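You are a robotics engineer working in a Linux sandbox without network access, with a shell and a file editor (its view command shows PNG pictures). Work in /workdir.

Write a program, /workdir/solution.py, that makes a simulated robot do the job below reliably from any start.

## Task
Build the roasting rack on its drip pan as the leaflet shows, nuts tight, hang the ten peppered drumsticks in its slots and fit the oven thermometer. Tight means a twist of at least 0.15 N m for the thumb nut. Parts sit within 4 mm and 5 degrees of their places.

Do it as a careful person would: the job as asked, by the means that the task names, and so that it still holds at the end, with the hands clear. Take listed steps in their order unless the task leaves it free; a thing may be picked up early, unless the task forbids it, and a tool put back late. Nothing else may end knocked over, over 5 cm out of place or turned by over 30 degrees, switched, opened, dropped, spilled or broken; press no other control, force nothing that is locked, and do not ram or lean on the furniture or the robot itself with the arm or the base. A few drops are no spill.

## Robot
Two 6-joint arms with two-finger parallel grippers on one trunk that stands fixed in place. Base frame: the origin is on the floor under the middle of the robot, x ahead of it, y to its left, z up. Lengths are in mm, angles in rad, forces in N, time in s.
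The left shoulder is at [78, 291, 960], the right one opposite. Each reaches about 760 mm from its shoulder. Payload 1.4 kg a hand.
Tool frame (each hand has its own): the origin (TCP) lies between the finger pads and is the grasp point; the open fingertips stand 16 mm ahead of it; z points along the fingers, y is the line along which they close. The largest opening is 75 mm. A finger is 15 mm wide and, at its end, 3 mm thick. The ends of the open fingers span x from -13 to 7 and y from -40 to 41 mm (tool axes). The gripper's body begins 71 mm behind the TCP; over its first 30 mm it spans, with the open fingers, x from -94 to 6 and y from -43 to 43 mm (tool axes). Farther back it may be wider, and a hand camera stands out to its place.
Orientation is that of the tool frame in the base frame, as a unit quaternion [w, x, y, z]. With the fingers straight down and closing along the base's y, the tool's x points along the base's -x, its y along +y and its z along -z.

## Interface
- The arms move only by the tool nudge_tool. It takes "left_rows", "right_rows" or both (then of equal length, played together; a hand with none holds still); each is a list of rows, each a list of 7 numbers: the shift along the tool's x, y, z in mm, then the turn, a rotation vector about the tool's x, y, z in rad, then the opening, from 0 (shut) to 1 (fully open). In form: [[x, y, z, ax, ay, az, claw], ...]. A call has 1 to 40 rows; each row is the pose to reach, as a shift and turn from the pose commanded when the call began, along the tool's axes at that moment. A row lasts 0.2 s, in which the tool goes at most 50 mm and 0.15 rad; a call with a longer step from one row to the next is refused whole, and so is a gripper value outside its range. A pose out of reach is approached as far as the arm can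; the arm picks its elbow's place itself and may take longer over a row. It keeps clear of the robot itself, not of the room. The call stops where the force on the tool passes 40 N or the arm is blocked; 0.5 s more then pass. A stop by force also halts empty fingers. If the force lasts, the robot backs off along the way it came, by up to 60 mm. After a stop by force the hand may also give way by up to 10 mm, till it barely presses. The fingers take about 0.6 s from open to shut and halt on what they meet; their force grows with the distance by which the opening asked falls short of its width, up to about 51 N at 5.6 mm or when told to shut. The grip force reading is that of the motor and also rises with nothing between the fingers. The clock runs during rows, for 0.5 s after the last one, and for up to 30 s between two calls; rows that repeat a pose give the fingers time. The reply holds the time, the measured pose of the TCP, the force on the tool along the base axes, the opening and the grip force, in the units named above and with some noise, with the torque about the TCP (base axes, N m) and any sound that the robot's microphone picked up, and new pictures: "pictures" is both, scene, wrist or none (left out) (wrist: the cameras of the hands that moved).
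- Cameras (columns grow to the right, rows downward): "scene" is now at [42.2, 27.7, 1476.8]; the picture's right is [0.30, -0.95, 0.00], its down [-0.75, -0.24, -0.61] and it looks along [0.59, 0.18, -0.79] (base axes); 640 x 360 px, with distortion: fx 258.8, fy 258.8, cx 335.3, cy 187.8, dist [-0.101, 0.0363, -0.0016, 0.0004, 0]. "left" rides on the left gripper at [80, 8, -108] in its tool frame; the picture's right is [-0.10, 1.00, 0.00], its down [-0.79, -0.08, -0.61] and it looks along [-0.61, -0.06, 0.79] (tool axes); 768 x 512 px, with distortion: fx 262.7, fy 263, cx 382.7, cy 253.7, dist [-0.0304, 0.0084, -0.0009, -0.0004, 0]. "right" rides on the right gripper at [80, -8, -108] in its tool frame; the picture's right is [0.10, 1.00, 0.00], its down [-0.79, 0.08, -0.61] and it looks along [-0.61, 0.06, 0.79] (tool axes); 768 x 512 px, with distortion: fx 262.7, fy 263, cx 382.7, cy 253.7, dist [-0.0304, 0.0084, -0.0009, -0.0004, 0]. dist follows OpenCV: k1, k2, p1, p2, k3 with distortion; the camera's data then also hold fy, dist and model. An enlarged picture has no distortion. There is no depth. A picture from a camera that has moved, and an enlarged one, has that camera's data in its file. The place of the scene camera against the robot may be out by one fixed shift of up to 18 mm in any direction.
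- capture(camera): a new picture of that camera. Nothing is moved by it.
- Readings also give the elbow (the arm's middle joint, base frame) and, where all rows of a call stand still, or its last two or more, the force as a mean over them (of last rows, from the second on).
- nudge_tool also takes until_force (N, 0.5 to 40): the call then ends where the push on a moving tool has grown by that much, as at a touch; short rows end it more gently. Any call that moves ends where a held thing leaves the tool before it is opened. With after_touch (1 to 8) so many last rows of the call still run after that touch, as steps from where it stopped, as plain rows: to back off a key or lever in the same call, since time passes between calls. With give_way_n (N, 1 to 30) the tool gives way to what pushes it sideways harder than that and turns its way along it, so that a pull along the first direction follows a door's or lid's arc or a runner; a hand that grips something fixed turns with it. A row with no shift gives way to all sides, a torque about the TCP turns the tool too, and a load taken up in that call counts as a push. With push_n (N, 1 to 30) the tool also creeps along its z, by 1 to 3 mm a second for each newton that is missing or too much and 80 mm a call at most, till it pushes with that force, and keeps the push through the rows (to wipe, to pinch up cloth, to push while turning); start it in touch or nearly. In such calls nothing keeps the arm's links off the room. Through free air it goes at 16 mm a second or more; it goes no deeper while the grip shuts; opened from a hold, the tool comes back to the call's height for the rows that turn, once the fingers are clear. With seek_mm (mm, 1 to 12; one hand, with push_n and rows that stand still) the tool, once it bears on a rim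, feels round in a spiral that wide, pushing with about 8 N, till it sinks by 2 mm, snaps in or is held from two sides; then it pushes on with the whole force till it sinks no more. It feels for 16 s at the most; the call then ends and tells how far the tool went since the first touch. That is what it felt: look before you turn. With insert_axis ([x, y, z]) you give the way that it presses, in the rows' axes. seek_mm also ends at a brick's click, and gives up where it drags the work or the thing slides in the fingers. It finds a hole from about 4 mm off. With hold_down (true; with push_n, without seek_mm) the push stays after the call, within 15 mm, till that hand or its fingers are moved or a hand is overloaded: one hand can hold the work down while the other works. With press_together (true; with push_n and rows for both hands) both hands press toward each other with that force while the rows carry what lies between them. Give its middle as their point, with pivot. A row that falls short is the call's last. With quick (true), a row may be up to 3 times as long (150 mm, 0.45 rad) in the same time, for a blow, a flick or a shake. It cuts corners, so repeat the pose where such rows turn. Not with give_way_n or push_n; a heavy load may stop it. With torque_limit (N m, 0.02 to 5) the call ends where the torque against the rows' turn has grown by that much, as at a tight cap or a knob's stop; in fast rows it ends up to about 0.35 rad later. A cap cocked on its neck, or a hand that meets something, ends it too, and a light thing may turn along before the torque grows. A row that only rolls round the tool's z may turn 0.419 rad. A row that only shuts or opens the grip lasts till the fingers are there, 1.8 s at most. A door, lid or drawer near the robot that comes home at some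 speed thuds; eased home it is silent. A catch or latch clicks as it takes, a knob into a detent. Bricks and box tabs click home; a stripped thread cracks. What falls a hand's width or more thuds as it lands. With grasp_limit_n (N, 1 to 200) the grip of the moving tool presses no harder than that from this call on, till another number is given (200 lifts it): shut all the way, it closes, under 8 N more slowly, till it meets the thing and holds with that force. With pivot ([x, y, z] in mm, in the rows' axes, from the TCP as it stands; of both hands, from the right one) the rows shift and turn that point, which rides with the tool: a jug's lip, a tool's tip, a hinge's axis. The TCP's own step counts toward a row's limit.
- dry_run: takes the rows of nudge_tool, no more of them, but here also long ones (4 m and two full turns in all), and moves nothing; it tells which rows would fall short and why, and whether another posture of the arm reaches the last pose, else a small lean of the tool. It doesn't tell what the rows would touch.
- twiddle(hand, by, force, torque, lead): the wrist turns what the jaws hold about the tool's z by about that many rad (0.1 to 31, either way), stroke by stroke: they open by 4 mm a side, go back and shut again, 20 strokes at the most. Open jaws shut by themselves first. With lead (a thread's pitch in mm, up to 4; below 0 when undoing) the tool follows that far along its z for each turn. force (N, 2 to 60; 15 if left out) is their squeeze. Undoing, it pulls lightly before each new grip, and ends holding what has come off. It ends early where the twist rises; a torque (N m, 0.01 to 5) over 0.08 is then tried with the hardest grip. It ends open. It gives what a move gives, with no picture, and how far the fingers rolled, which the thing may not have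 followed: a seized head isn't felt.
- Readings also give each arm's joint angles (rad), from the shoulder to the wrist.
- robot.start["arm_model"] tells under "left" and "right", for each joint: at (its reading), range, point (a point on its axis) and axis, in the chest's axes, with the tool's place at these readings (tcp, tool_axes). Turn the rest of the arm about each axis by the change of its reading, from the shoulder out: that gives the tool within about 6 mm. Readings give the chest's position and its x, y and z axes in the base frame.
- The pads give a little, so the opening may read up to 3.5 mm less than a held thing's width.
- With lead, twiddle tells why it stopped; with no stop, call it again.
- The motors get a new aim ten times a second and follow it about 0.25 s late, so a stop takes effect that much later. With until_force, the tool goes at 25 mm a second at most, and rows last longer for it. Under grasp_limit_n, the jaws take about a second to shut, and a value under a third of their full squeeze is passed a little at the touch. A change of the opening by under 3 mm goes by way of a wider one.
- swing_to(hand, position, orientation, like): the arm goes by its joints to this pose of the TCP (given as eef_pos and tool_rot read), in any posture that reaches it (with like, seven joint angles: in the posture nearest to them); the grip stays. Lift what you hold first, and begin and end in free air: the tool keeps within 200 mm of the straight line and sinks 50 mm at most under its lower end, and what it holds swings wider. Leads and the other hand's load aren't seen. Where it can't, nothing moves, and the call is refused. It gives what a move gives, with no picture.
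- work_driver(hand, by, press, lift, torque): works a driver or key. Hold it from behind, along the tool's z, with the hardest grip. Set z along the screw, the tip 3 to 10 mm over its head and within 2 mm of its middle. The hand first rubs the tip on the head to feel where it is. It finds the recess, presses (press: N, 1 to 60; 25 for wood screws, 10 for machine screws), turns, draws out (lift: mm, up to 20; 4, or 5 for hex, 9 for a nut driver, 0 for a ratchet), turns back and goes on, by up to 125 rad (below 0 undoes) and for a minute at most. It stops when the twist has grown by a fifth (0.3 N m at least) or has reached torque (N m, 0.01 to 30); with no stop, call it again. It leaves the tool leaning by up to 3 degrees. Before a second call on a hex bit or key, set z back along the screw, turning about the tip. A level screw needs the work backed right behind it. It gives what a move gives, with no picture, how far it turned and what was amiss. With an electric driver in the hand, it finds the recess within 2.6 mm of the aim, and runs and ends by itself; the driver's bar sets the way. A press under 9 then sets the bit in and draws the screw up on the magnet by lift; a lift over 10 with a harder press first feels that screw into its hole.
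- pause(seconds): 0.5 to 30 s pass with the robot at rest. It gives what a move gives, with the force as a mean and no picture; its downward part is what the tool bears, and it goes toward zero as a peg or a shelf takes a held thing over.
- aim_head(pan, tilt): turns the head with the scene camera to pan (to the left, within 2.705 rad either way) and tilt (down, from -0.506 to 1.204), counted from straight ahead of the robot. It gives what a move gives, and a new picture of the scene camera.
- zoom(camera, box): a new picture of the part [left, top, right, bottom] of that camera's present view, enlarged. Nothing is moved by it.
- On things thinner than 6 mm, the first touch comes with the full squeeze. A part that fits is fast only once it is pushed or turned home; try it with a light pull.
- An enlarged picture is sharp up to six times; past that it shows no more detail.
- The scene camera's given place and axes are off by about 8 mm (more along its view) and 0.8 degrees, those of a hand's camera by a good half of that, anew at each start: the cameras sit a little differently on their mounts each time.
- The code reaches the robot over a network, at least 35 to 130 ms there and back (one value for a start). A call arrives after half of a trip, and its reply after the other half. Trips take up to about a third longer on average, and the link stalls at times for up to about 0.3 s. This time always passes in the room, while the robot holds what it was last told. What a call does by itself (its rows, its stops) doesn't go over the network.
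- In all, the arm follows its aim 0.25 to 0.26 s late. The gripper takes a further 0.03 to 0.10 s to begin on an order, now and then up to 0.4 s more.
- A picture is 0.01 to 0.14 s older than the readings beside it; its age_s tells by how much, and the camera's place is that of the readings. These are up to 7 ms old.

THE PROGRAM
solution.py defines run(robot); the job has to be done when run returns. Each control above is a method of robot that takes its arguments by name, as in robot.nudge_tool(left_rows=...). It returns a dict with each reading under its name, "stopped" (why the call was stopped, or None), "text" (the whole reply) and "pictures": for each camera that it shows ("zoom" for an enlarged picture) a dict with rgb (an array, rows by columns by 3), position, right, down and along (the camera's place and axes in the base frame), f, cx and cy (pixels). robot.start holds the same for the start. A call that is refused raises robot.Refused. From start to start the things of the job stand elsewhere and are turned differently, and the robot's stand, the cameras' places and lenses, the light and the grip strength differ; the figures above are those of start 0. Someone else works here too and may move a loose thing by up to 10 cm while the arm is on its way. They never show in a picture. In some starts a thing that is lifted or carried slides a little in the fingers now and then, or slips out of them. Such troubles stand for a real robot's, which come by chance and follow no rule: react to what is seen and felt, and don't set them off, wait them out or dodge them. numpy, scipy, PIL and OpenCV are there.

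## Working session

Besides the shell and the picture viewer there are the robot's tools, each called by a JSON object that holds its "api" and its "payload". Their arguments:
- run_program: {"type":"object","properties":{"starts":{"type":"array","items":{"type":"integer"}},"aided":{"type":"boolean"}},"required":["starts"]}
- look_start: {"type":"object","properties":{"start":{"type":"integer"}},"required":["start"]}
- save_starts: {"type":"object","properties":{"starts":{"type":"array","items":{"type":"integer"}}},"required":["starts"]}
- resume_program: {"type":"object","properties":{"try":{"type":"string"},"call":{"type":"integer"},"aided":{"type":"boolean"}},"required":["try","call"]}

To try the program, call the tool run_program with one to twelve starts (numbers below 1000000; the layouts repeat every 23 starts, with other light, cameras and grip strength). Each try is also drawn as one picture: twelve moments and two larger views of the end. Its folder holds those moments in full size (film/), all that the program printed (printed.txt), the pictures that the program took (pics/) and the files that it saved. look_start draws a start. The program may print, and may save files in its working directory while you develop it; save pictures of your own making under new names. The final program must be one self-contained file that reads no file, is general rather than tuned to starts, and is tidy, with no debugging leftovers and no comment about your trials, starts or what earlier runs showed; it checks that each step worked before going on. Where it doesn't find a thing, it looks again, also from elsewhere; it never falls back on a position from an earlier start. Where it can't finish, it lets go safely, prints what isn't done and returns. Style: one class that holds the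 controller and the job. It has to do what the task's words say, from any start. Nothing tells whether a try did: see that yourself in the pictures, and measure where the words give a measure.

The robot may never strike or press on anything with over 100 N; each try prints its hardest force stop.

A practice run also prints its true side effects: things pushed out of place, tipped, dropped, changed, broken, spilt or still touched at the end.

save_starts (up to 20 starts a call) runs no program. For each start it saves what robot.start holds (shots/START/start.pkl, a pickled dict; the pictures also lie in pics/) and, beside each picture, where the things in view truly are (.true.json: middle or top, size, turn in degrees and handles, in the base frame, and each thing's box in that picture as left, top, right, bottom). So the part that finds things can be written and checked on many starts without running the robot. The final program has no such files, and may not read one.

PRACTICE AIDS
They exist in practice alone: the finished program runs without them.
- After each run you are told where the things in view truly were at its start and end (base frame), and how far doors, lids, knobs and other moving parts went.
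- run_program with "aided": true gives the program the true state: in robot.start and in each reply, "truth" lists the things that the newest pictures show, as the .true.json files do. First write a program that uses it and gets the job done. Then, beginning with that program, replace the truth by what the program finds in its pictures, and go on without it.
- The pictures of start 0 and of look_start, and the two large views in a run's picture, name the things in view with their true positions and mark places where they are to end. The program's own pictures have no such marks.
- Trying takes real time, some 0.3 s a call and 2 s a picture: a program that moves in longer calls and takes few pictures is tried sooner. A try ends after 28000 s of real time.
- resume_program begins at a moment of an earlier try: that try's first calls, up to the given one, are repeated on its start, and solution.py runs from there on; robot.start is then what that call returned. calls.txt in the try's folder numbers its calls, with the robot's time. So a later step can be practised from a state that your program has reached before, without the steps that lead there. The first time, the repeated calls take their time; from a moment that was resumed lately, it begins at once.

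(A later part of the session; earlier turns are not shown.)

```bash
cd /workdir/src; cat c_parts.py
```

```text
# The parts. Each has its z axis along its length, pointing up once it is fitted.

def leg_edges(eye, step):
    corners = np.array([[1, 1], [-1, 1], [-1, -1], [1, -1]]) * LEG_HALF
    edges = [line_edges((*corner, 0), (*corner, LEG_LENGTH), int(30 / step) + 2) for corner in corners
             if ((eye[:2] - corner) * corner > 0).any()]
    for z, shows in ((0, eye[2] < 0), (LEG_LENGTH, eye[2] > LEG_LENGTH)):
        end = rectangle_edges((0, 0, z), (LEG_HALF, LEG_HALF), step)
        edges.append(end[faces(eye, end) | shows])
    tip = LEG_LENGTH + STUD_LENGTH
    stud = turned_edges(((LEG_LENGTH + 2, 2.9), (tip, 2.9)), eye, step, ((tip, 2.9),))
    return np.vstack(edges + [stud])


def turned_edges(profile, eye, step, rings):
    """What shows from the eye of a turned shape: the outline of its (height, radius) profile, and these rings."""
    heights, radii = np.array(profile, float).T
    edges = [np.zeros((0, 6))] + [ring_edges((0, 0, z), radius, int(6 * radius / step) + 4) for z, radius in rings]
    for (low, inner), (high, outer) in zip(profile, profile[1:]):
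        cosine = (inner + (eye[2] - low) * (outer - inner) / max(high - low, 1e-3)) / max(np.hypot(*eye[:2]), 1e-3)
        if high - low > 1 and abs(cosine) < 1:
            for angle in np.arctan2(eye[1], eye[0]) + np.array([-1, 1]) * np.arccos(cosine):
                outward = np.array([np.cos(angle), np.sin(angle), 0])
                edges.append(line_edges(inner * outward + low * UP, outer * outward + high * UP, int((high - low) / step) + 1))
    edges = np.vstack(edges)
    sight = eye - edges[:, :3]
    passed = edges[:, None, :3] + (sight / np.linalg.norm(sight, axis=1)[:, None])[:, None] * np.geomspace(1.5, 110, 22)[:, None]
    width = np.interp(passed[..., 2], heights, radii, left=0, right=0)
    hidden = (np.hypot(passed[..., 0], passed[..., 1]) < width - 0.3) & (passed[..., 2] < heights[-1] - 0.1)
    edges = edges[~hidden.any(1)]
    # Edges that fall together in the picture count once.
    across = unit(np.cross(eye, UP + 1e-3))
    cells = edges[:, :3] @ np.c_[across, np.cross(across, unit(eye))] // (0.8 * step)
    return edges[np.unique(cells @ [1, 1000], return_index=True)[1]]


def turned(profile, rings, flatness=1.0):
    """The outline function of a turned shape, which may be flattened along its x axis."""
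    sizes = np.array([flatness, 1, 1])
    return lambda eye, step: turned_edges(profile, eye / sizes, step, rings) * np.tile(sizes, 2)


def plate_edges(eye, step):
    outline = plate_outline(3 * step)
    boss = turned_edges(((0, BOSS_RADIUS), (BOSS_HEIGHT, BOSS_RADIUS)), eye, step, ((BOSS_HEIGHT, BOSS_RADIUS),))
    return np.vstack([outline[~faces(eye, outline)], boss] + [ring_edges((*corner, 0), 4, 10) for corner in CORNERS])


def socket_edges(eye, step):
    return np.vstack([rectangle_edges((0, 0, 0), (half, half), step) for half in (10.5, 6.6)])


def best_guess(random, sight, tips, misses):
    """The change of a part's place that is most likely to let its tips in, after they were stopped at these offsets.

    The place is least sure along the line of sight."""
    if not misses:
        return np.zeros(6)
    along = unit(sight * [1, 1, 0])
    spread = np.array([np.r_[1.0 * along, 0, 0, 0], np.r_[0.65 * np.cross(UP, along), 0, 0, 0], [0, 0, 0, 0, 0, 0.003]])
    changes = random.normal(size=(1500, 3)) * random.choice([1, 1, 2.2], (1500, 1)) @ spread
    offsets = changes[:, None, :2] + changes[:, None, 5:] * np.cross(UP, tips)[:, :2]

    def chances(tried):
        return 0.85 * np.exp(-np.linalg.norm(offsets - tried[:, None], axis=-1).max(-1) ** 4)

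    return changes[np.argmax(chances(offsets[:300]) @ np.prod(1 - chances(np.array(misses)), 0))]


def grey(colour):
    return (colour[..., 1] > 0.85 * colour[..., 0]) & (colour[..., 2] > 0.85 * colour[..., 1])


def pale(colour):
    bright = colour[..., 1] > 0.6 * np.percentile(colour[..., 1], 99)
    return bright & (colour[..., 1] > 0.75 * colour[..., 0]) & (colour[..., 2] > 0.73 * colour[..., 1])


def red(colour):
    return (colour[..., 1] < 0.75 * colour[..., 0]) & (colour[..., 2] > 0.8 * colour[..., 1])


def holds_on(solids, grips, spins=(0,)):
    """Ways to hold a part, as tool poses in its frame, in runs of leans from 0 to 350 degrees.

    A grip is: which solid, the height on the axis, the width there, how far ahead of the TCP it lies, a cost,
    and the degrees by which the jaws are tilted toward the part's axis, if they are. A part that is taken with
    the jaws aslant is squared up by them."""
    rows, about, lean = grid(np.arange(len(grips)), np.array(spins) * DEG, np.arange(0, 360, 10) * DEG)
    solid, height, width, depth, cost, tilt = np.array([(*grip, 0)[:6] for grip in grips], float)[rows].T
    takes, tools = (frame(height[:, None] * UP, spin(0, each * DEG) @ pointing(about, lean)) @ frame(-depth[:, None] * UP)
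                    for each in (tilt, np.round(tilt / 90) * 90))
    for k, tool in enumerate(takes):
        balls = gripper_balls("left", width[k] + 3)
        others = [box(frame((0, 0, z)), half, radius) for j, (z, half, radius) in enumerate(solids) if j != solid[k]]
        own = [box(frame((0, 0, z)), half, radius) for z, half, radius in solids]
        centres = placed(tool, balls[:, :3])
        gaps = np.where(balls[:, 2] < -60, distances(centres, own) - 4, distances(centres, others)) - balls[:, 3]
        cost[k] += np.inf if gaps.min() < 2 else 0
    return Record(takes=takes, tools=tools, heights=height, widths=width, costs=cost)


def planned(part, hold, tool, end, place, final):
    """A move: a part is taken at a tool pose and brought, at another, to a place. The holds of both hands are counted through."""
    holds = part.kind.holds
    hand, hold = divmod(hold, len(holds.costs))
    return Record(part=part, hand=HANDS[hand], height=holds.heights[hold], width=holds.widths[hold],
                  tool=tool, end=end, place=place, final=final)


def end_on(kind, holds):
    """Whether a hand's camera sees a part, at these poses in the tool frame, along its axis, so that its tilt does not show."""
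    return np.abs(unit(placed(inverse(holds), [CAMERA_PLACE])[..., 0, :] - kind.middle * UP)[..., 2]) > 0.89


def kind_of(name, solids, grips=((0, 0, 0, 0, 0),), spins=(0,), **traits):
    usual = dict(count=1, alike=24, landmark=0, squeeze=200, lift=40, depth=16, hover=16, tries=7, tolerance=4, on_top=True, plain=0.33)
    return Record(name=name, solids=solids, holds=holds_on(solids, grips, spins), **{**usual, **traits})


# outline: its edges as seen from a place. solids: swollen boxes (height of the middle, half sizes, swelling).
# tint: a colour that makes up the share 'tinted' within reach of the height 'middle' on its axis; busy: the reach
# within which it shows edges. rests: the tilts, in degrees, at which it can lie, with the height of that middle and
# the headings that look different; wobble: how far off such a tilt it may be. alike: into how many like sectors a
# turn about its axis falls. landmark: one in how many of its edges helps to place a camera while it is loose.
# squeeze and lift: the force and the height with which it is picked up.
# depth: how far it slips into its place; mouth: the edges of what it slips into or over; hover: the gap from which
# it is lined up, so many tries at the most. doubt: the spread of its pose once it is in its place; tolerance: how far off that it may be seen;
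# on_top: whether only what shows of it over the plate counts there; plain: the least score with which it shows.
LEG = kind_of("leg", count=4, outline=leg_edges, solids=((75, (6, 6, 75), 0.5), (156, (0, 0, 7), 2)),
              tint=grey, middle=148, reach=6, tinted=0.2, busy=5, landmark=1,
              rests=((0, 148, range(0, 90, 15)), (90, 6, range(0, 360, 5))), wobble=0.008, alike=4,
              grips=((0, 115, 12, 6, 0), (0, 100, 12, 11, 0.5), (0, 85, 12, 11, 1)), weight=0.15, lift=72,
              depth=SOCKET_TOP - PAN_FLOOR, mouth=socket_edges, hover=38, doubt=(2, 2, 3, 0.008, 0.008, 0.02), tolerance=7,
              on_top=False, plain=0.17)
# The hand's camera has to see a held leg's foot.
LEG.holds.costs += np.clip(np.arccos(unit(inverse(LEG.holds.tools)[:, :3, 3] - CAMERA_PLACE) @ CAMERA_AXIS) / DEG - 34, 0, 6) ** 2 / 4
PLATE = kind_of("plate", outline=plate_edges, solids=((-1.5, (156, 68, 0), 2), (12, (0, 0, 4), 12)),
                tint=grey, middle=0, reach=60, tinted=0.75, busy=8, landmark=1,
                rests=((0, 14, range(0, 180, 3)),), wobble=0.008, alike=2,
                grips=((1, 16, 24, 6, 0),), spins=range(0, 180, 45), weight=0.8, doubt=(0.7, 0.7, 2, 0.012, 0.012, 0.005))
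NUT = kind_of("nut", count=4, solids=((7.5, (4, 4, 0), 8),),
              outline=turned(((0, 7.9), (5.6, 7.9), (5.6, 11.9), (14, 11.9), (14.8, 11)), ((0, 3.25), (0, 7.9), (5.7, 11.9), (14.8, 10.95), (14.8, 3.25))),
              middle=10, rests=((0, 10, [0]), (90, 12, range(0, 360, 20)), (180, 5, [0]), (57.5, 12.2, range(0, 360, 15))), wobble=0.04,
              grips=((0, 10, 24, 9, 0), (0, 10, 24, 11.5, 1.2), (0, 10, 24, 14, 3), (0, 7.5, 15, 9, 4, 90), (0, 7.5, 15, 9, 4, -90)),
              weight=0.03, depth=6.7, mouth=turned(((-13, 2.85), (-1, 2.85), (0, 2.2)), ((-13, 4), (0, 2.2))),
              doubt=(0.7, 0.7, 3, 0.003, 0.003, 0.01))
DRUMSTICK = kind_of("drumstick", count=10,
                    outline=turned(((-114, 8), (-108, 16.7), (-98, 21.4), (-86, 23.4), (-74, 22.2), (-62, 18.7), (-48, 14), (-34, 9.5),
                                    (-22, 7.4), (-8, 6.9), (-1, 7), (0, 11), (3.5, 14.2), (11.7, 14.2), (16, 10.5)),
                                   ((-114, 8), (0, 11), (16, 10.5)), 0.855),
                    solids=((8, (4, 4, 0), 9), (-20, (0, 0, 16), 7), (-55, (0, 0, 5), 15), (-86, (0, 0, 5), 22)),
                    tint=pale, middle=-80, reach=12, tinted=0.5, busy=16, landmark=5,
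                    rests=((93, 18.5, range(0, 360, 6)),), wobble=0.008,
                    grips=[(0, KNUCKLE, 28, 8, (tilt / 9.5) ** 2, tilt) for tilt in (0, 15, -15, 27, -27)], weight=0.1, squeeze=4.5, lift=6,
                    doubt=(2, 7, 0.4, 0.012, 0.012, 0.25), tolerance=2.8, plain=0.27)
# A drumstick has least far to swing in the fingers if its thick end lies on the camera's side.
DRUMSTICK.holds.costs += 8 * (DRUMSTICK.holds.tools[:, 2, 0] > 0)
THERMOMETER = kind_of("thermometer", solids=((33, (0, 0, 31), 2.5), (73, (13, 13, 0), 7)),
                      outline=turned(((0, 0.5), (4, 2), (66, 2), (68, 22), (80, 22)), ((68, 22), (80, 22))),
                      tint=grey, middle=73, reach=22, tinted=0.05, busy=14,
                      rests=((72, 23, range(0, 360, 8)), (90, 22, range(0, 360, 8)), (180, 7, [0]), (63, 28, range(0, 360, 8)),
                             (160, 13, range(0, 360, 30))), wobble=0.05,
                      grips=((1, 74, 44, 6, 0), (1, 74, 44, 12, 0.8), (0, 55, 4, 12, 2), (0, 45, 4, 9, 0.5), (0, 25, 4, 9, 1),
                             (0, 8, 4, 11, 3), *((0, 8 + abs(tilt) * 0.6, 4, 12, 6, tilt) for tilt in (-38, -30, 30, 38))),
                      weight=0.04, lift=80,
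                      depth=STEM_LENGTH, mouth=turned(((-BOSS_HEIGHT, BOSS_RADIUS), (0, BOSS_RADIUS)), ((0, BOSS_RADIUS), (0, 2.6))),
                      hover=14, tries=3, doubt=(0.8, 0.8, 2.5, 0.02, 0.02, 0.01))
THERMOMETER.holds.costs += 3 * end_on(THERMOMETER, inverse(THERMOMETER.holds.tools))
POST = kind_of("post", outline=turned(((0, 12), (70, 12)), ((70, 12), (70, 3.5))), solids=((32, (3, 3, 28), 10),),
               tint=red, middle=68, reach=8, tinted=0.3, busy=8, landmark=3, rests=((0, 68, [0]),), wobble=0.005)

# The leaflet's steps: each part with its place on the pan.
STEPS = ([(LEG, frame((*corner, PAN_FLOOR))) for corner in CORNERS] + [(PLATE, frame((0, 0, PLATE_TOP)))]
         + [(NUT, frame((*corner, PLATE_TOP))) for corner in CORNERS]
         + [(DRUMSTICK, frame((x, y, PLATE_TOP), spin(2, np.pi / 2))) for y in (SLOT_SEAT, -SLOT_SEAT) for x in SLOTS]
         + [(THERMOMETER, frame((0, 0, PLATE_TOP + BOSS_HEIGHT - STEM_LENGTH)))])


def part_at(kind, pose, fitted=False):
    return Record(kind=kind, pose=pose, fitted=fitted, tight=False, allowance=0)


def resting_spread(kind):
    return np.diag([3.5, 3.5, {"nut": 2.5, "drumstick": 0.5}.get(kind.name, 1), kind.wobble, kind.wobble, 0.07]) ** 2


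def part_edges(kind, pose, eye, step):
    return edges_at(pose, kind.outline(placed(inverse(pose), [eye])[0], step))


def part_boxes(kind, pose):
    return [box(pose @ frame((0, 0, z)), half, radius) for z, half, radius in kind.solids]


def part_balls(kind, pose):
    balls = []
    for z, half, radius in kind.solids:
        slim = max(half[:2]) < 8
        spans = [np.zeros(1) if slim and axis < 2 else np.linspace(-size, size, int(np.ceil(size / (6 if slim else 14))) + 1)
                 for axis, size in enumerate(half)]
        centres = placed(pose, np.array(grid(*spans)).T + z * UP)
        balls.append(np.c_[centres, np.full(len(centres), radius + slim * 1.2 * half[0])])
    return np.vstack(balls)


def surroundings(kind, pose, margin):
    """Points that enclose a part, with a margin."""
    balls = part_balls(kind, pose)
    return (balls[:, None, :3] + np.vstack([np.eye(3), -np.eye(3)]) * (balls[:, None, 3:] + margin)).reshape(-1, 3)


def knuckle_of(poses):
    return poses[..., :3, 3] + KNUCKLE * poses[..., :3, 2]


def hanging(knuckles, across):
    """The poses of drumsticks that swing down from their knuckles about these axes."""
    forward = unit(np.cross(across, UP))
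    axes = np.stack([forward, across, np.cross(forward, across)], -1)
    return frame(knuckles - KNUCKLE * axes[..., 2], axes)


def swung(view, pose):
    """A held drumstick's pose in the tool frame, swung and shifted between the pads to where the view shows it."""
    swing, aside, slip = grid(np.arange(-48, 49, 3) * DEG, np.arange(-12, 13, 3) * DEG, np.arange(-6, 7, 3))
    knuckles = knuckle_of(pose) + slip[:, None] * np.cross((0, 1, 0), CAMERA_AXIS)
    poses = frame(knuckles, spin(0, aside) @ spin(1, swing) @ pose[:3, :3]) @ frame(-KNUCKLE * UP)
    scores = pose_scores(view, edge_field(view.soft, 2.5), DRUMSTICK, poses)
    return poses[np.argmax(scores - 0.06 * np.hypot(swing, 2 * aside) - 0.004 * np.abs(slip))]


def knuckle_holds(knuckles, headings, leans):
    return frame(knuckles, pointing(headings, leans)) @ frame((0, 0, -8))


def nut_holds(nut, headings, lean):
    """Tool poses round an upright nut, at which the fingertips stay just above its underside."""
    return frame(nut[:3, 3] + (5 + 7 * np.cos(lean) + 8 * np.sin(lean)) * UP, pointing(headings, lean)) @ frame((2, 0, -9))


def middle_of(kind, poses):
    return poses[..., :3, 3] + kind.middle * poses[..., :3, 2]


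def posed(kind, middles, axes):
    return frame(middles - kind.middle * axes[..., 2], axes)


def moved_about_middle(kind, pose, change):
    return posed(kind, middle_of(kind, pose) + change[..., :3], turn(change[..., 3:]) @ pose[..., :3, :3])


def rested(kind, pose):
    """The pose, tilted about its middle to the nearest way of resting."""
    tilt = np.arccos(np.clip(pose[2, 2], -1, 1))
    nearest = min((rest[0] * DEG for rest in kind.rests), key=lambda rest: abs(rest - tilt))
    return moved_about_middle(kind, pose, np.r_[0, 0, 0, (nearest - tilt) * unit(np.cross(UP, pose[:3, 2]))])


def pose_scores(view, field, kind, poses, step=5):
    """How well the part, at each of these poses, explains edges in the view."""
    eyes = ((view.pose[:3, 3] - poses[:, :3, 3])[:, None] @ poses[:, :3, :3])[:, 0]
    sectors = np.round(5 * eyes / np.linalg.norm(eyes, axis=1)[:, None]) @ [1, 16, 256]
    scores = np.zeros(len(poses))
    for sector in np.unique(sectors):
        group = sectors == sector
        scores[group] = edge_scores(view, field, edges_at(poses[group], kind.outline(eyes[group].mean(0), step)))
    return scores


def fit_part(views, kind, pose, spread, boxes=(), reaches=(5, 3, 2)):
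    """Fits a part's pose, of which the spread is given about its middle, to its edges in the views."""
    outlines = {}
    for view in views:
        edges = kind.outline(placed(inverse(pose), [view.pose[:3, 3]])[0], 2.5)
        outlines[id(view)] = edges[in_sight(view.pose[:3, 3], placed(pose, edges[:, :3]), boxes)]
    fit = fit_edges(views, lambda change, view: edges_at(moved_about_middle(kind, pose, change), outlines[id(view)]), spread, reaches)
    fit.pose = moved_about_middle(kind, pose, fit.values)
    return fit


def apart(kind, poses, scores, gap, most):
    """The best poses, no two of which are alike."""
    ends = np.hstack([middle_of(kind, poses), 30 * poses[:, :3, 2]])
    chosen, scores = [], scores.copy()
    while len(chosen) < most and scores.max(initial=-1) > 0:
        chosen.append(np.argmax(scores))
        scores[np.linalg.norm(ends - ends[chosen[-1]], axis=1) < gap] = -1
    return poses[chosen]


def search(view, kind, spots, rests, random, most):
    """Parts that rest in these ways at any of these spots on the ground, as fits, the best first."""
    if not len(spots):
        return []
    scale = view.focal / np.median(np.linalg.norm(spots - view.pose[:3, 3], axis=1))
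    if kind is NUT:
        return search_nuts(view, spots, scale, random, most + 2)
    field, shown = edge_field(view.soft, max(1, 0.9 * scale)), view.mask == 0
    tinted = cv2.GaussianBlur((kind.tint(view.soft + 4) & shown).astype(np.float32), (0, 0), kind.reach * scale / 2)
    busy = cv2.GaussianBlur(np.linalg.norm(field, axis=2) * shown, (0, 0), kind.busy * scale)
    likely = ((tinted > kind.tinted) & (busy > 0.03 + 0.5 / kind.busy)).astype(np.uint8)
    poses = []
    for tilt, height, headings in rests:
        pixels = project(view, spots + height * UP)
        middles = spots[(sample(likely, pixels) > 0) & in_view(view, pixels)] + height * UP
        poses += [posed(kind, middles, spin(2, heading * DEG) @ spin(1, tilt * DEG)) for heading in headings]
    poses = np.concatenate(poses)
    if not len(poses):
        return []
    poses = apart(kind, poses, pose_scores(view, edge_field(view.soft, 2 * scale), kind, poses, 9), 14, 6 * most + 24)
    for size in (1, 0.5):
        tried = moved_about_middle(kind, poses[:, None], size * random.normal(size=(len(poses), 40, 6)) * [2, 2, 0, 0, 0, 0.05])
        scores = pose_scores(view, field, kind, tried.reshape(-1, 4, 4)).reshape(-1, 40)
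        poses = tried[np.arange(len(poses)), scores.argmax(1)]
    fits = [fit_part([view], kind, pose, resting_spread(kind), (), (3, 2, 2)) for pose in apart(kind, poses, scores.max(1), 10, 2 * most + 6)]
    for fit in fits:
        fit.score = pose_scores(view, field, kind, fit.pose[None], 2.5)[0]
    return sorted(fits, key=lambda fit: -fit.score)


def search_nuts(view, spots, scale, random, most):
    """The same for nuts, at a scale in pixels per mm. Each patch of brass is tried in every way of resting."""
    brass = cv2.GaussianBlur(np.clip(np.log((view.soft[..., 1] + 3) / (view.soft[..., 2] + 3)), 0.3, 1.3), (0, 0), 0.5 * scale)
    rough, fine = edge_field(np.float32(40 * scale) * brass[..., None], scale), edge_field(view.soft * np.float32(max(1, scale / 3)), max(1, scale / 2))
    pixels = project(view, spots + 9 * UP)
    patches = sample(cv2.GaussianBlur(brass, (0, 0), 5 * scale) - cv2.GaussianBlur(brass, (0, 0), 14 * scale), pixels) * in_view(view, pixels)
    fits = []
    while len(fits) < most and patches.max() > 0.06:
        away = np.linalg.norm(pixels - pixels[patches.argmax()], axis=1) / scale
        near = spots[np.argsort(away)[:min(200, (away < 11).sum())]]
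        poses = np.array([posed(NUT, near + height * UP, spin(2, heading * DEG) @ spin(1, tilt * DEG))
                          for tilt, height, headings in NUT.rests for heading in headings])
        for field, size in ((rough, 0.8), (fine, 0.4), (fine, 0)):
            scores = pose_scores(view, field, NUT, poses.reshape(-1, 4, 4), 2.5).reshape(poses.shape[:2])
            poses = poses[np.arange(len(poses)), scores.argmax(1)]
            poses = moved_about_middle(NUT, poses[:, None], size * random.normal(size=(len(poses), 60, 6)) * [2, 2, 0, 0, 0, 0.12])
        tried = [fit_part([view], NUT, pose, resting_spread(NUT)) for pose in poses[np.argsort(-scores.max(1))[:14], 0]]
        for fit in tried:
            fit.score = pose_scores(view, fine, NUT, fit.pose[None], 2.5)[0] + patches.max() - 0.2
        fits.append(max(tried, key=lambda fit: fit.score + fit.share))
        patches[away < 17] = 0
    return sorted(fits, key=lambda fit: -fit.score)


def refit(view, kind, pose, spread, boxes, random):
    """Fits a part that should be near a pose, also if it is some way off."""
    fit = fit_part([view], kind, pose, spread, boxes)
    for stages in (((2, 3), (0.8, 2), (0.4, 1.2)), ((5, 5), (2, 3), (0.8, 2), (0.4, 1.2))):
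        if fit.share < 0.85:
            changes = np.zeros((1, 6))
            for size, blur in stages:
                changes = changes[random.integers(len(changes), size=800)] + size * random.multivariate_normal(np.zeros(6), spread, 800)
                scores = pose_scores(view, edge_field(view.soft, blur * view.scale), kind, moved_about_middle(kind, pose, changes))
                changes = changes[np.argsort(-scores)[:20]]
            second = fit_part([view], kind, moved_about_middle(kind, pose, changes[0]), 2 * spread, boxes, (4, 3, 2))
            oddness = np.sqrt(changes[0] @ np.linalg.solve(spread, changes[0]))
            fit = second if second.share > fit.share + 0.04 + 0.018 * oddness else fit
    return fit


def fit_in_place(view, kind, pose, boxes, random):
    """Fits a part that should be in its place on the rack; the fit also has a score of how plainly it shows."""
    eye, doubt = view.pose[:3, 3], np.array(kind.doubt)

    def shown(at):
        edges = part_edges(kind, at, eye, 2)
        return edges[in_sight(eye, edges[:, :3], boxes) & (edges[:, 2] > PLATE_TOP - 2 if kind.on_top else True)]

    edges, shifts = shown(pose), random.uniform(-3, 3, (1500, 3)) * doubt[:3]
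    if len(edges) < 12:
        return Record(pose=pose, score=0)
    for blur in (1.4, 0.7):
        field = edge_field(view.soft, blur * view.scale)
        scores = edge_scores(view, field, edges_at(frame(shifts), edges[::len(edges) // 150 + 1])) - 0.003 * np.linalg.norm(shifts, axis=1)
        best = shifts[np.argsort(-scores)[:20]]
        shifts = best[random.integers(20, size=400)] + random.normal(size=(400, 3)) * np.minimum(doubt[:3] / 2, 1)
    fit = fit_part([view], kind, shifted(pose, best[0]), np.minimum(doubt, 2), boxes, (3, 2, 2))
    fit.score = edge_scores(view, field, shown(fit.pose)[None])[0]
    if kind is DRUMSTICK:
        # The knuckle is lighter than the plate between the slots.
        spots = placed(fit.pose, ring_edges((0, 0, 14), 7, 24)[:, :3]), np.array(grid(pose[0, 3] + np.array([-27, 27]), pose[1, 3] * np.linspace(0.4, 1.3, 9), [PLATE_TOP])).T
        knuckle, plate = (np.median(sample(view.soft, project(view, each))[:, 1]) for each in spots)
        fit.score *= knuckle > 1.08 * plate
    return fit


def traced_to_foot(view, hold):
    """A held leg's pose, turned between the pads till its foot lies where its near face is first seen to end."""
    edges = part_edges(LEG, hold, view.pose[:3, 3], 0.6)
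    across = (np.abs(edges[:, 4]) > 0.7) & (np.abs(edges[:, 1] - hold[1, 3]) < 4)
    foot = edges[across & (np.abs(placed(inverse(hold), edges[:, :3])[:, 2]) < 0.1), :3]
    if not len(foot):
        return hold
    turns = frame((0, 0, 8), spin(1, np.arange(-0.13, 0.1, 0.002))) @ frame((0, 0, -8))
    colours = sample(view.soft, project(view, placed(turns, foot))).mean(1)
    steps = colours[9:-3] - colours[3:-9]
    sudden = np.flatnonzero(np.linalg.norm(2 * steps - colours[12:] + colours[:-12], axis=1) > 5.5)
    if not len(sudden):
        return hold
    return turns[6 + sudden[0] + np.argmax(np.linalg.norm(steps[sudden[0]:sudden[0] + 14], axis=1))] @ hold


def find_leaflet(view):
    """The pose of the leaflet, a grey card that leans back on the yellow wood behind the mat."""
    x, y, yaw = grid(np.arange(195, 300, 4), np.arange(-120, 121, 4), np.arange(-21, 22, 1.5) * DEG)
    poses = frame(np.c_[x, y, np.full(len(x), TABLE_TOP + 2)], spin(2, yaw) @ spin(1, -60 * DEG))
    field = edge_field(np.log(view.soft + 10) @ np.float32([[150], [0], [-150]]), 1.5)
    return poses[np.argmax(edge_scores(view, field, edges_at(poses, rectangle_edges((148, 0, 0), (148, 210), 30))))]


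def finger_boxes(opening):
    """The fingers, in the tool frame."""
    return [block((back, side * (opening / 2 + 1) - (side < 0) * thick, low), (7, side * (opening / 2 + 1) + (side > 0) * thick, high))
            for side in (-1, 1) for low, high, back, thick in ((0, 15, -12, 3), (-15, 0, -25, 6), (-40, -15, -45, 12))]


RACK = corners_of((-170, -95, PAN_FLOOR), (170, 95, PLATE_TOP + 20))
UNSEEN = ("ground", "pan", "leaflet", "robot", "unexplored")
FIXTURES = UNSEEN + ("holders", "sockets")
```

```bash
cd /workdir/src; cat d_arm.py
```

```text
class Trouble(Exception):
    """A step that did not work."""


class RackBuilder:
    def __init__(self, robot):
        self.robot, self.troubles = robot, (Trouble, robot.Refused)
        self.random = np.random.default_rng(1)
        self.site = self.mat = self.leaflet = self.head_error = np.eye(4)
        self.gains = {camera: np.ones(3) for camera in HANDS + ("scene",)}
        self.obstacles = {}
        self.parts, self.holders, self.vain_spots = [], [], []
        self.arms = {hand: Record(errors=ERROR_PRIOR[0].copy(), covariance=np.diag(ERROR_PRIOR[1] ** 2),
                                  opening=FULL_OPENING, direction=np.zeros(6), trim=np.zeros((2, 6)), seen_at=None,
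                                  in_step=True, aim=np.eye(4), spurned=[], part=None, hold=None, grip_width=None,
                                  source=None, lifted=None) for hand in HANDS}
        self.note(robot.start)
        for hand, arm in self.arms.items():
            arm.command = arm.read
            arm.mount = inverse(arm.read) @ camera_pose(robot.start["pictures"][hand])

    # The arms' readings, and where the arms truly are

    def call(self, control, **arguments):
        return self.note(getattr(self.robot, control)(**arguments))

    def note(self, reply):
        for hand, arm in self.arms.items():
            if hand + "_eef_pos" in reply:
                axes = Rotation.from_quat(np.roll(reply[hand + "_tool_rot"], -1)).as_matrix()
                arm.read = frame(reply[hand + "_eef_pos"], axes)
                arm.width = reply[hand + "_gripper_width"]
                arm.force, arm.torque = np.array(reply[hand + "_ft_force"]), np.array(reply[hand + "_wrist_torque"])
        return reply

    def load(self, hand):
        part = self.arms[hand].part
        return 0.0 if part is None else part.kind.weight

    def held(self, hand, tools=None):
        """The held part's pose, now or at these tool poses."""
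        arm = self.arms[hand]
        tools = self.tool(hand) if tools is None else tools
        return hanging(knuckle_of(tools @ arm.hold), tools[..., :3, 1]) if arm.part.kind is DRUMSTICK else tools @ arm.hold

    def motor_joints(self, hand):
        return joints_for(shifted(self.arms[hand].read, -SHOULDER[hand]))

    def lead(self, hand):
        """How far each joint's command is ahead of the joint."""
        return joints_for(shifted(self.arms[hand].command, -SHOULDER[hand])) - self.motor_joints(hand)

    def joint_errors(self, hand, joints, lead, errors=None):
        errors = self.arms[hand].errors if errors is None else errors
        offset, sag, slack, lag, passing = errors[:30].reshape(5, 6)
        torques = gravity_torques(joints, self.load(hand))
        return offset + passing + sag * torques + slack * np.tanh(torques / 0.1) + lag * np.tanh(lead / 0.003)

    def joints(self, hand, errors=None):
        joints = self.motor_joints(hand)
        return joints + self.joint_errors(hand, joints, self.lead(hand), errors)

    def shoulder(self, hand, errors=None):
        errors = self.arms[hand].errors if errors is None else errors
        return inverse(self.site) @ frame(SHOULDER[hand] + errors[SHOULDER_SHIFT])

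    def tool(self, hand, errors=None):
        return self.shoulder(hand, errors) @ link_frames(self.joints(hand, errors))[-1]

    def camera(self, hand, errors=None):
        errors = self.arms[hand].errors if errors is None else errors
        return self.tool(hand, errors) @ nudged(self.arms[hand].mount, errors[MOUNT])

    def solve(self, hand, poses):
        return joints_for(inverse(self.shoulder(hand)) @ poses)

    def margin(self, hand, joints):
        return np.minimum(joint_margin(joints), joint_margin(joints - self.arms[hand].errors[:6]))

    def reachable(self, hand, way):
        """A way from where the tool is, as far as the arm can follow it."""
        margins = self.margin(hand, self.solve(hand, way))
        return way[np.cumprod(margins >= min(0.02, margins[0])).astype(bool)]

    # Planning

    def boxes(self, skip=()):
        """The things around, without the fixtures of these names and without these parts."""
        boxes = [each for name, group in self.obstacles.items() if name not in skip for each in group]
        for part in self.parts:
            if part.pose is not None and not any(part is other for other in skip):
                boxes += part_boxes(part.kind, part.pose)
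        return boxes

    def clearance(self, hand, joints, boxes, opening, graded=False):
        """For each set of joint angles: the least gap between the boxes and the arm with its load.

        Graded, the load is left out, and a gap counts for less the farther it is from the fingertips."""
        frames, part = self.shoulder(hand) @ np.array(link_frames(joints)), self.arms[hand].part
        groups = [(frames[link], balls) for link, balls in ARM_BALLS + ((6, gripper_balls(hand, opening)),)]
        if part is not None and not graded:
            groups.append((self.held(hand, frames[6]), part_balls(part.kind, np.eye(4))))
        centres = np.concatenate([placed(poses, balls[:, :3]) for poses, balls in groups], -2)
        gaps = distances(centres, boxes) - np.concatenate([balls[:, 3] for _, balls in groups])
        if graded:
            gaps /= 1 + np.minimum(np.linalg.norm(centres - placed(frames[6], [(0, 0, 12)]), axis=-1), 200) / 70
        return gaps.min(-1)

    def strain(self, hand, ways, boxes, opening, least=2.0):
        """How tight each way, a stack of tool poses, is for the arm; infinite where it cannot be taken.

        A way that begins near a pose at which the arm has just met with trouble counts as tighter."""
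        joints = self.solve(hand, ways)
        margin = self.margin(hand, joints).min(-1)
        room = np.where(margin > 0.07, 8.0, -1)
        for k in range(ways.shape[1]):
            left = np.flatnonzero(room > least)
            for some in np.array_split(left, len(left) // 500 + 1) if len(left) else ():
                room[some] = np.minimum(room[some], self.clearance(hand, joints[some, k], boxes, opening, graded=True))
        awkward = 0.25 * np.abs(joints[:, 0, 4:]).sum(1) + 2 * np.exp(-np.maximum(margin, 0) / 0.12)
        for pose in self.arms[hand].spurned:
            awkward += 4 * np.exp(-((((ways[:, 0] - pose) / [0.4, 0.4, 0.4, 150]) ** 2).sum((1, 2))))
        return np.where(room > least, 6 / np.maximum(room, 0.5) + awkward, np.inf)

    def route(self, hand, goal, gap=16):
        """Corner points, as joint angles, of a way to the goal that keeps this gap, or a narrow one if it must."""
        lever = np.array([450, 450, 400, 250, 170, 110])
        ends = np.array([self.joints(hand), goal])
        around = self.boxes(), max(self.arms[hand].opening, self.arms[hand].width)
        tightness = self.clearance(hand, ends, *around) - 1.5

        def free(joints):
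            away = np.linalg.norm((joints[:, None] - ends) * lever, axis=2)
            return self.clearance(hand, joints, *around) > np.minimum(gap, (tightness + gap / 270 * away).min(1))

        def passable(a, b):
            return free(np.linspace(a, b, int(np.linalg.norm((b - a) * lever) / 18) + 3)).all()

        if passable(*ends):
            return ends
        scatter = self.random.normal(size=(400, 6)) * self.random.choice([40, 80, 160], (400, 1)) / lever
        nodes = ends[0] + (ends[1] - ends[0]) * np.clip(self.random.uniform(-0.4, 1.4, (400, 1)), 0, 1) + scatter
        tools = link_frames(np.linspace(*ends, 5))[-1]
        lifts = np.array([(back, up) for back in (0, 50) for up in (25, 50, 90, 130, 170, 220)])
        lifted = shifted(tools[:, None], lifts[:, 1:] * UP - lifts[:, :1] * tools[:, None, :3, 2])
        nodes = np.vstack([joints_for(lifted.reshape(-1, 4, 4)), nodes])
        nodes = nodes[self.margin(hand, nodes) > 0.07]
        nodes = np.vstack([ends, nodes[free(nodes)]])
        lengths = np.linalg.norm((nodes[:, None] - nodes) * lever, axis=2) + 40
        checked = set()
        for _ in range(400):
            previous = dijkstra(lengths, indices=1, return_predecessors=True)[1]
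            way = [0]
            while way[-1] > 1 or len(way) == 1:
                way.append(previous[way[-1]])
            if way[-1] != 1:
                break
            for a, b in zip(way, way[1:]):
                if (a, b) not in checked and not passable(nodes[a], nodes[b]):
                    lengths[a, b] = lengths[b, a] = np.inf
                    break
                checked.add((a, b))
            else:
                return nodes[way]
        if gap > 6:
            return self.route(hand, goal, 6)
        raise Trouble("no free way for the %s arm" % hand)

    # Moving

    def send(self, hand, commands, **options):
        """Plays commanded tool poses, given in the base frame."""
        arm = self.arms[hand]
        limit = np.array([48, 0.145]) * (3 if options.get("quick") else 1)
        poses = [arm.command]
        for pose in commands:
            step = np.linalg.norm(difference(pose, poses[-1]).reshape(2, 3), axis=1)
            poses.extend(between(poses[-1], pose, int((step / limit).max()) + 1))
        poses = np.array(poses[1:])
        while len(poses):
            relative = inverse(arm.command) @ poses[:40]
            turns = turn_of(relative[:, :3, :3])
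            count = np.argmax(np.r_[np.linalg.norm(turns, axis=1) > 2.8, True])
            rows = np.c_[relative[:, :3, 3], turns, np.full(len(turns), arm.opening / FULL_OPENING)][:count]
            reply = self.call("nudge_tool", **{hand + "_rows": rows.tolist()}, **options)
            arm.command, poses = poses[count - 1], poses[count:]
            if reply["stopped"] or "short" in reply["text"]:
                arm.command, arm.in_step = arm.read, False
                raise Trouble("the %s arm was stopped: %s" % (hand, reply["stopped"] or "it cannot get there"))

    def follow(self, hand, path, learn=0.3, opening=None, onward=False, **options):
        """Goes along true joint angles, leading each joint by its friction and its errors, and learns a share of its miss.

        An opening is set first. Onward, a joint is only turned round where the path itself turns it."""
        arm, load = self.arms[hand], self.load(hand)
        if np.isnan(path).any():
            raise Trouble("a way leaves the %s arm's reach" % hand)
        if not arm.in_step:
            self.get_in_step(hand)
        start = last = path[0] if onward else self.joints(hand)
        directions = []
        for joints in path:
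            moving = np.abs(joints - last) > 4e-4
            arm.direction, last = np.where(moving, np.sign(joints - last), arm.direction), np.where(moving, joints, last)
            directions.append(arm.direction)
        directions = np.array(directions)
        motors = path - self.joint_errors(hand, path - arm.errors[:6], directions)
        motors += directions * friction_play(gravity_torques(motors, load)) + load_lead(motors, load)
        motors += np.where(directions > 0, arm.trim[1], arm.trim[0])
        commands = list(shifted(link_frames(motors)[-1], SHOULDER[hand]))
        if opening not in (None, arm.opening):
            arm.opening, commands = opening, [arm.command] + commands
        self.send(hand, commands, **options)
        if learn and arm.in_step:
            miss = np.clip(path[-1] - self.joints(hand), -0.02, 0.02) * (np.abs(path - start).max(0) > 4e-4)
            arm.trim[(arm.direction > 0).astype(int), np.arange(6)] += learn * miss
            arm.trim = np.clip(arm.trim, -0.03, 0.03)

    def get_in_step(self, hand):
        """After a stop the commanded pose is unknown; this sets it anew."""
        arm = self.arms[hand]
        joints, sign = self.motor_joints(hand), MIRROR[hand]
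        like = [sign * joints[0], joints[1], 0, joints[2], joints[3], sign * joints[4] + np.pi / 2, sign * joints[5]]
        pose = arm.read
        try:
            self.call("swing_to", hand=hand, position=pose[:3, 3].tolist(), like=[float(v) for v in like],
                      orientation=np.roll(Rotation.from_matrix(pose[:3, :3]).as_quat(), 1).tolist())
            arm.command, arm.in_step = pose, True
        except self.robot.Refused:
            arm.in_step = False

    def travel(self, hand, goal, pace=1.0):
        """Takes the tool to a pose, or the arm to joint angles, through free air."""
        goal = goal if goal.ndim == 1 else self.solve(hand, goal)
        if self.margin(hand, goal) < 0.01:
            raise Trouble("a pose is out of the %s arm's reach" % hand)
        self.arms[hand].aim = self.shoulder(hand) @ link_frames(goal)[-1]
        corners, path = self.route(hand, goal), []
        for a, b in zip(corners, corners[1:]):
            tools = link_frames(np.linspace(a, b, 9))[-1]
            steps = np.array([np.linalg.norm(difference(*pair).reshape(2, 3), axis=1) for pair in zip(tools, tools[1:])])
            path.extend(a + (b - a) * eased(int(8 * (steps / [44, 0.13]).max() / pace) + 1)[:, None])
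        self.follow(hand, np.array(path + path[-1:]))

    def glide(self, hand, goal):
        """Goes along a straight line if that is free, which keeps the jaws level."""
        joints = self.solve(hand, between(self.tool(hand), goal, 16))
        if self.margin(hand, joints).min() > 0.03 and self.clearance(hand, joints, self.boxes(), self.arms[hand].width).min() > 2:
            self.slide(hand, goal, step=24)
        else:
            self.travel(hand, goal, pace=0.6)

    def slide(self, hand, goal, step=12.0, learn=0.3):
        """Takes the tool along a straight line."""
        start = self.tool(hand)
        length, angle = np.linalg.norm(difference(goal, start).reshape(2, 3), axis=1)
        path = self.solve(hand, between(start, goal, int(max(length, angle * 300) / step) + 1))
        if self.margin(hand, path)[-1] < 0:
            raise Trouble("a line leaves the %s arm's reach" % hand)
        self.follow(hand, np.vstack([path[0] + 0.7 * (self.joints(hand) - path[0]), path]), learn)

    def settle(self, hand, goal, tolerance, tips=((0, 0, 10),), tries=3, height=1.0):
        """Creeps down to a pose, each joint from one side only, until these points of the tool are where the goal has them."""
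        end, above = self.solve(hand, shifted(goal, np.array([[0], [5]]) * UP))
        sides = np.where(np.abs(above - end) < 1e-5, -self.arms[hand].direction, np.sign(above - end))
        path = end + sides * np.maximum(np.abs(above - end), 0.007) * np.r_[1, np.linspace(1, 0, 9)][:, None]
        for _ in range(tries):
            self.follow(hand, path, learn=0.7)
            if np.linalg.norm((placed(goal, tips) - placed(self.tool(hand), tips)) * [1, 1, height], axis=1).max() < tolerance:
                break

    def plumb(self, hand, tool, start, end, step=2.5):
        """Goes straight down or up from one height over a tool pose to another."""
        heights = np.linspace(start, end, int(abs(end - start) / step) + 2)
        self.follow(hand, self.solve(hand, shifted(tool, heights[:, None] * UP)), learn=0, onward=True)

    def set_jaws(self, hand, opening, force=None):
        """Opens the jaws to a width, or shuts them with a force; returns the width that they reach."""
        arm = self.arms[hand]
        arm.opening = float(np.clip(opening, 0, FULL_OPENING))
        self.send(hand, [arm.command], **({} if force is None else {"grasp_limit_n": force}))
        return arm.width

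    def park(self, but=None):
        """Takes the arms out of the way, but for one."""
        for hand in HANDS:
            resting = np.array([-MIRROR[hand] * 1.1, -0.1, 1.55, 1.1, 0, 0])
            if hand != but and np.abs(self.joints(hand) - resting).max() > 0.15:
                self.travel(hand, resting)
```

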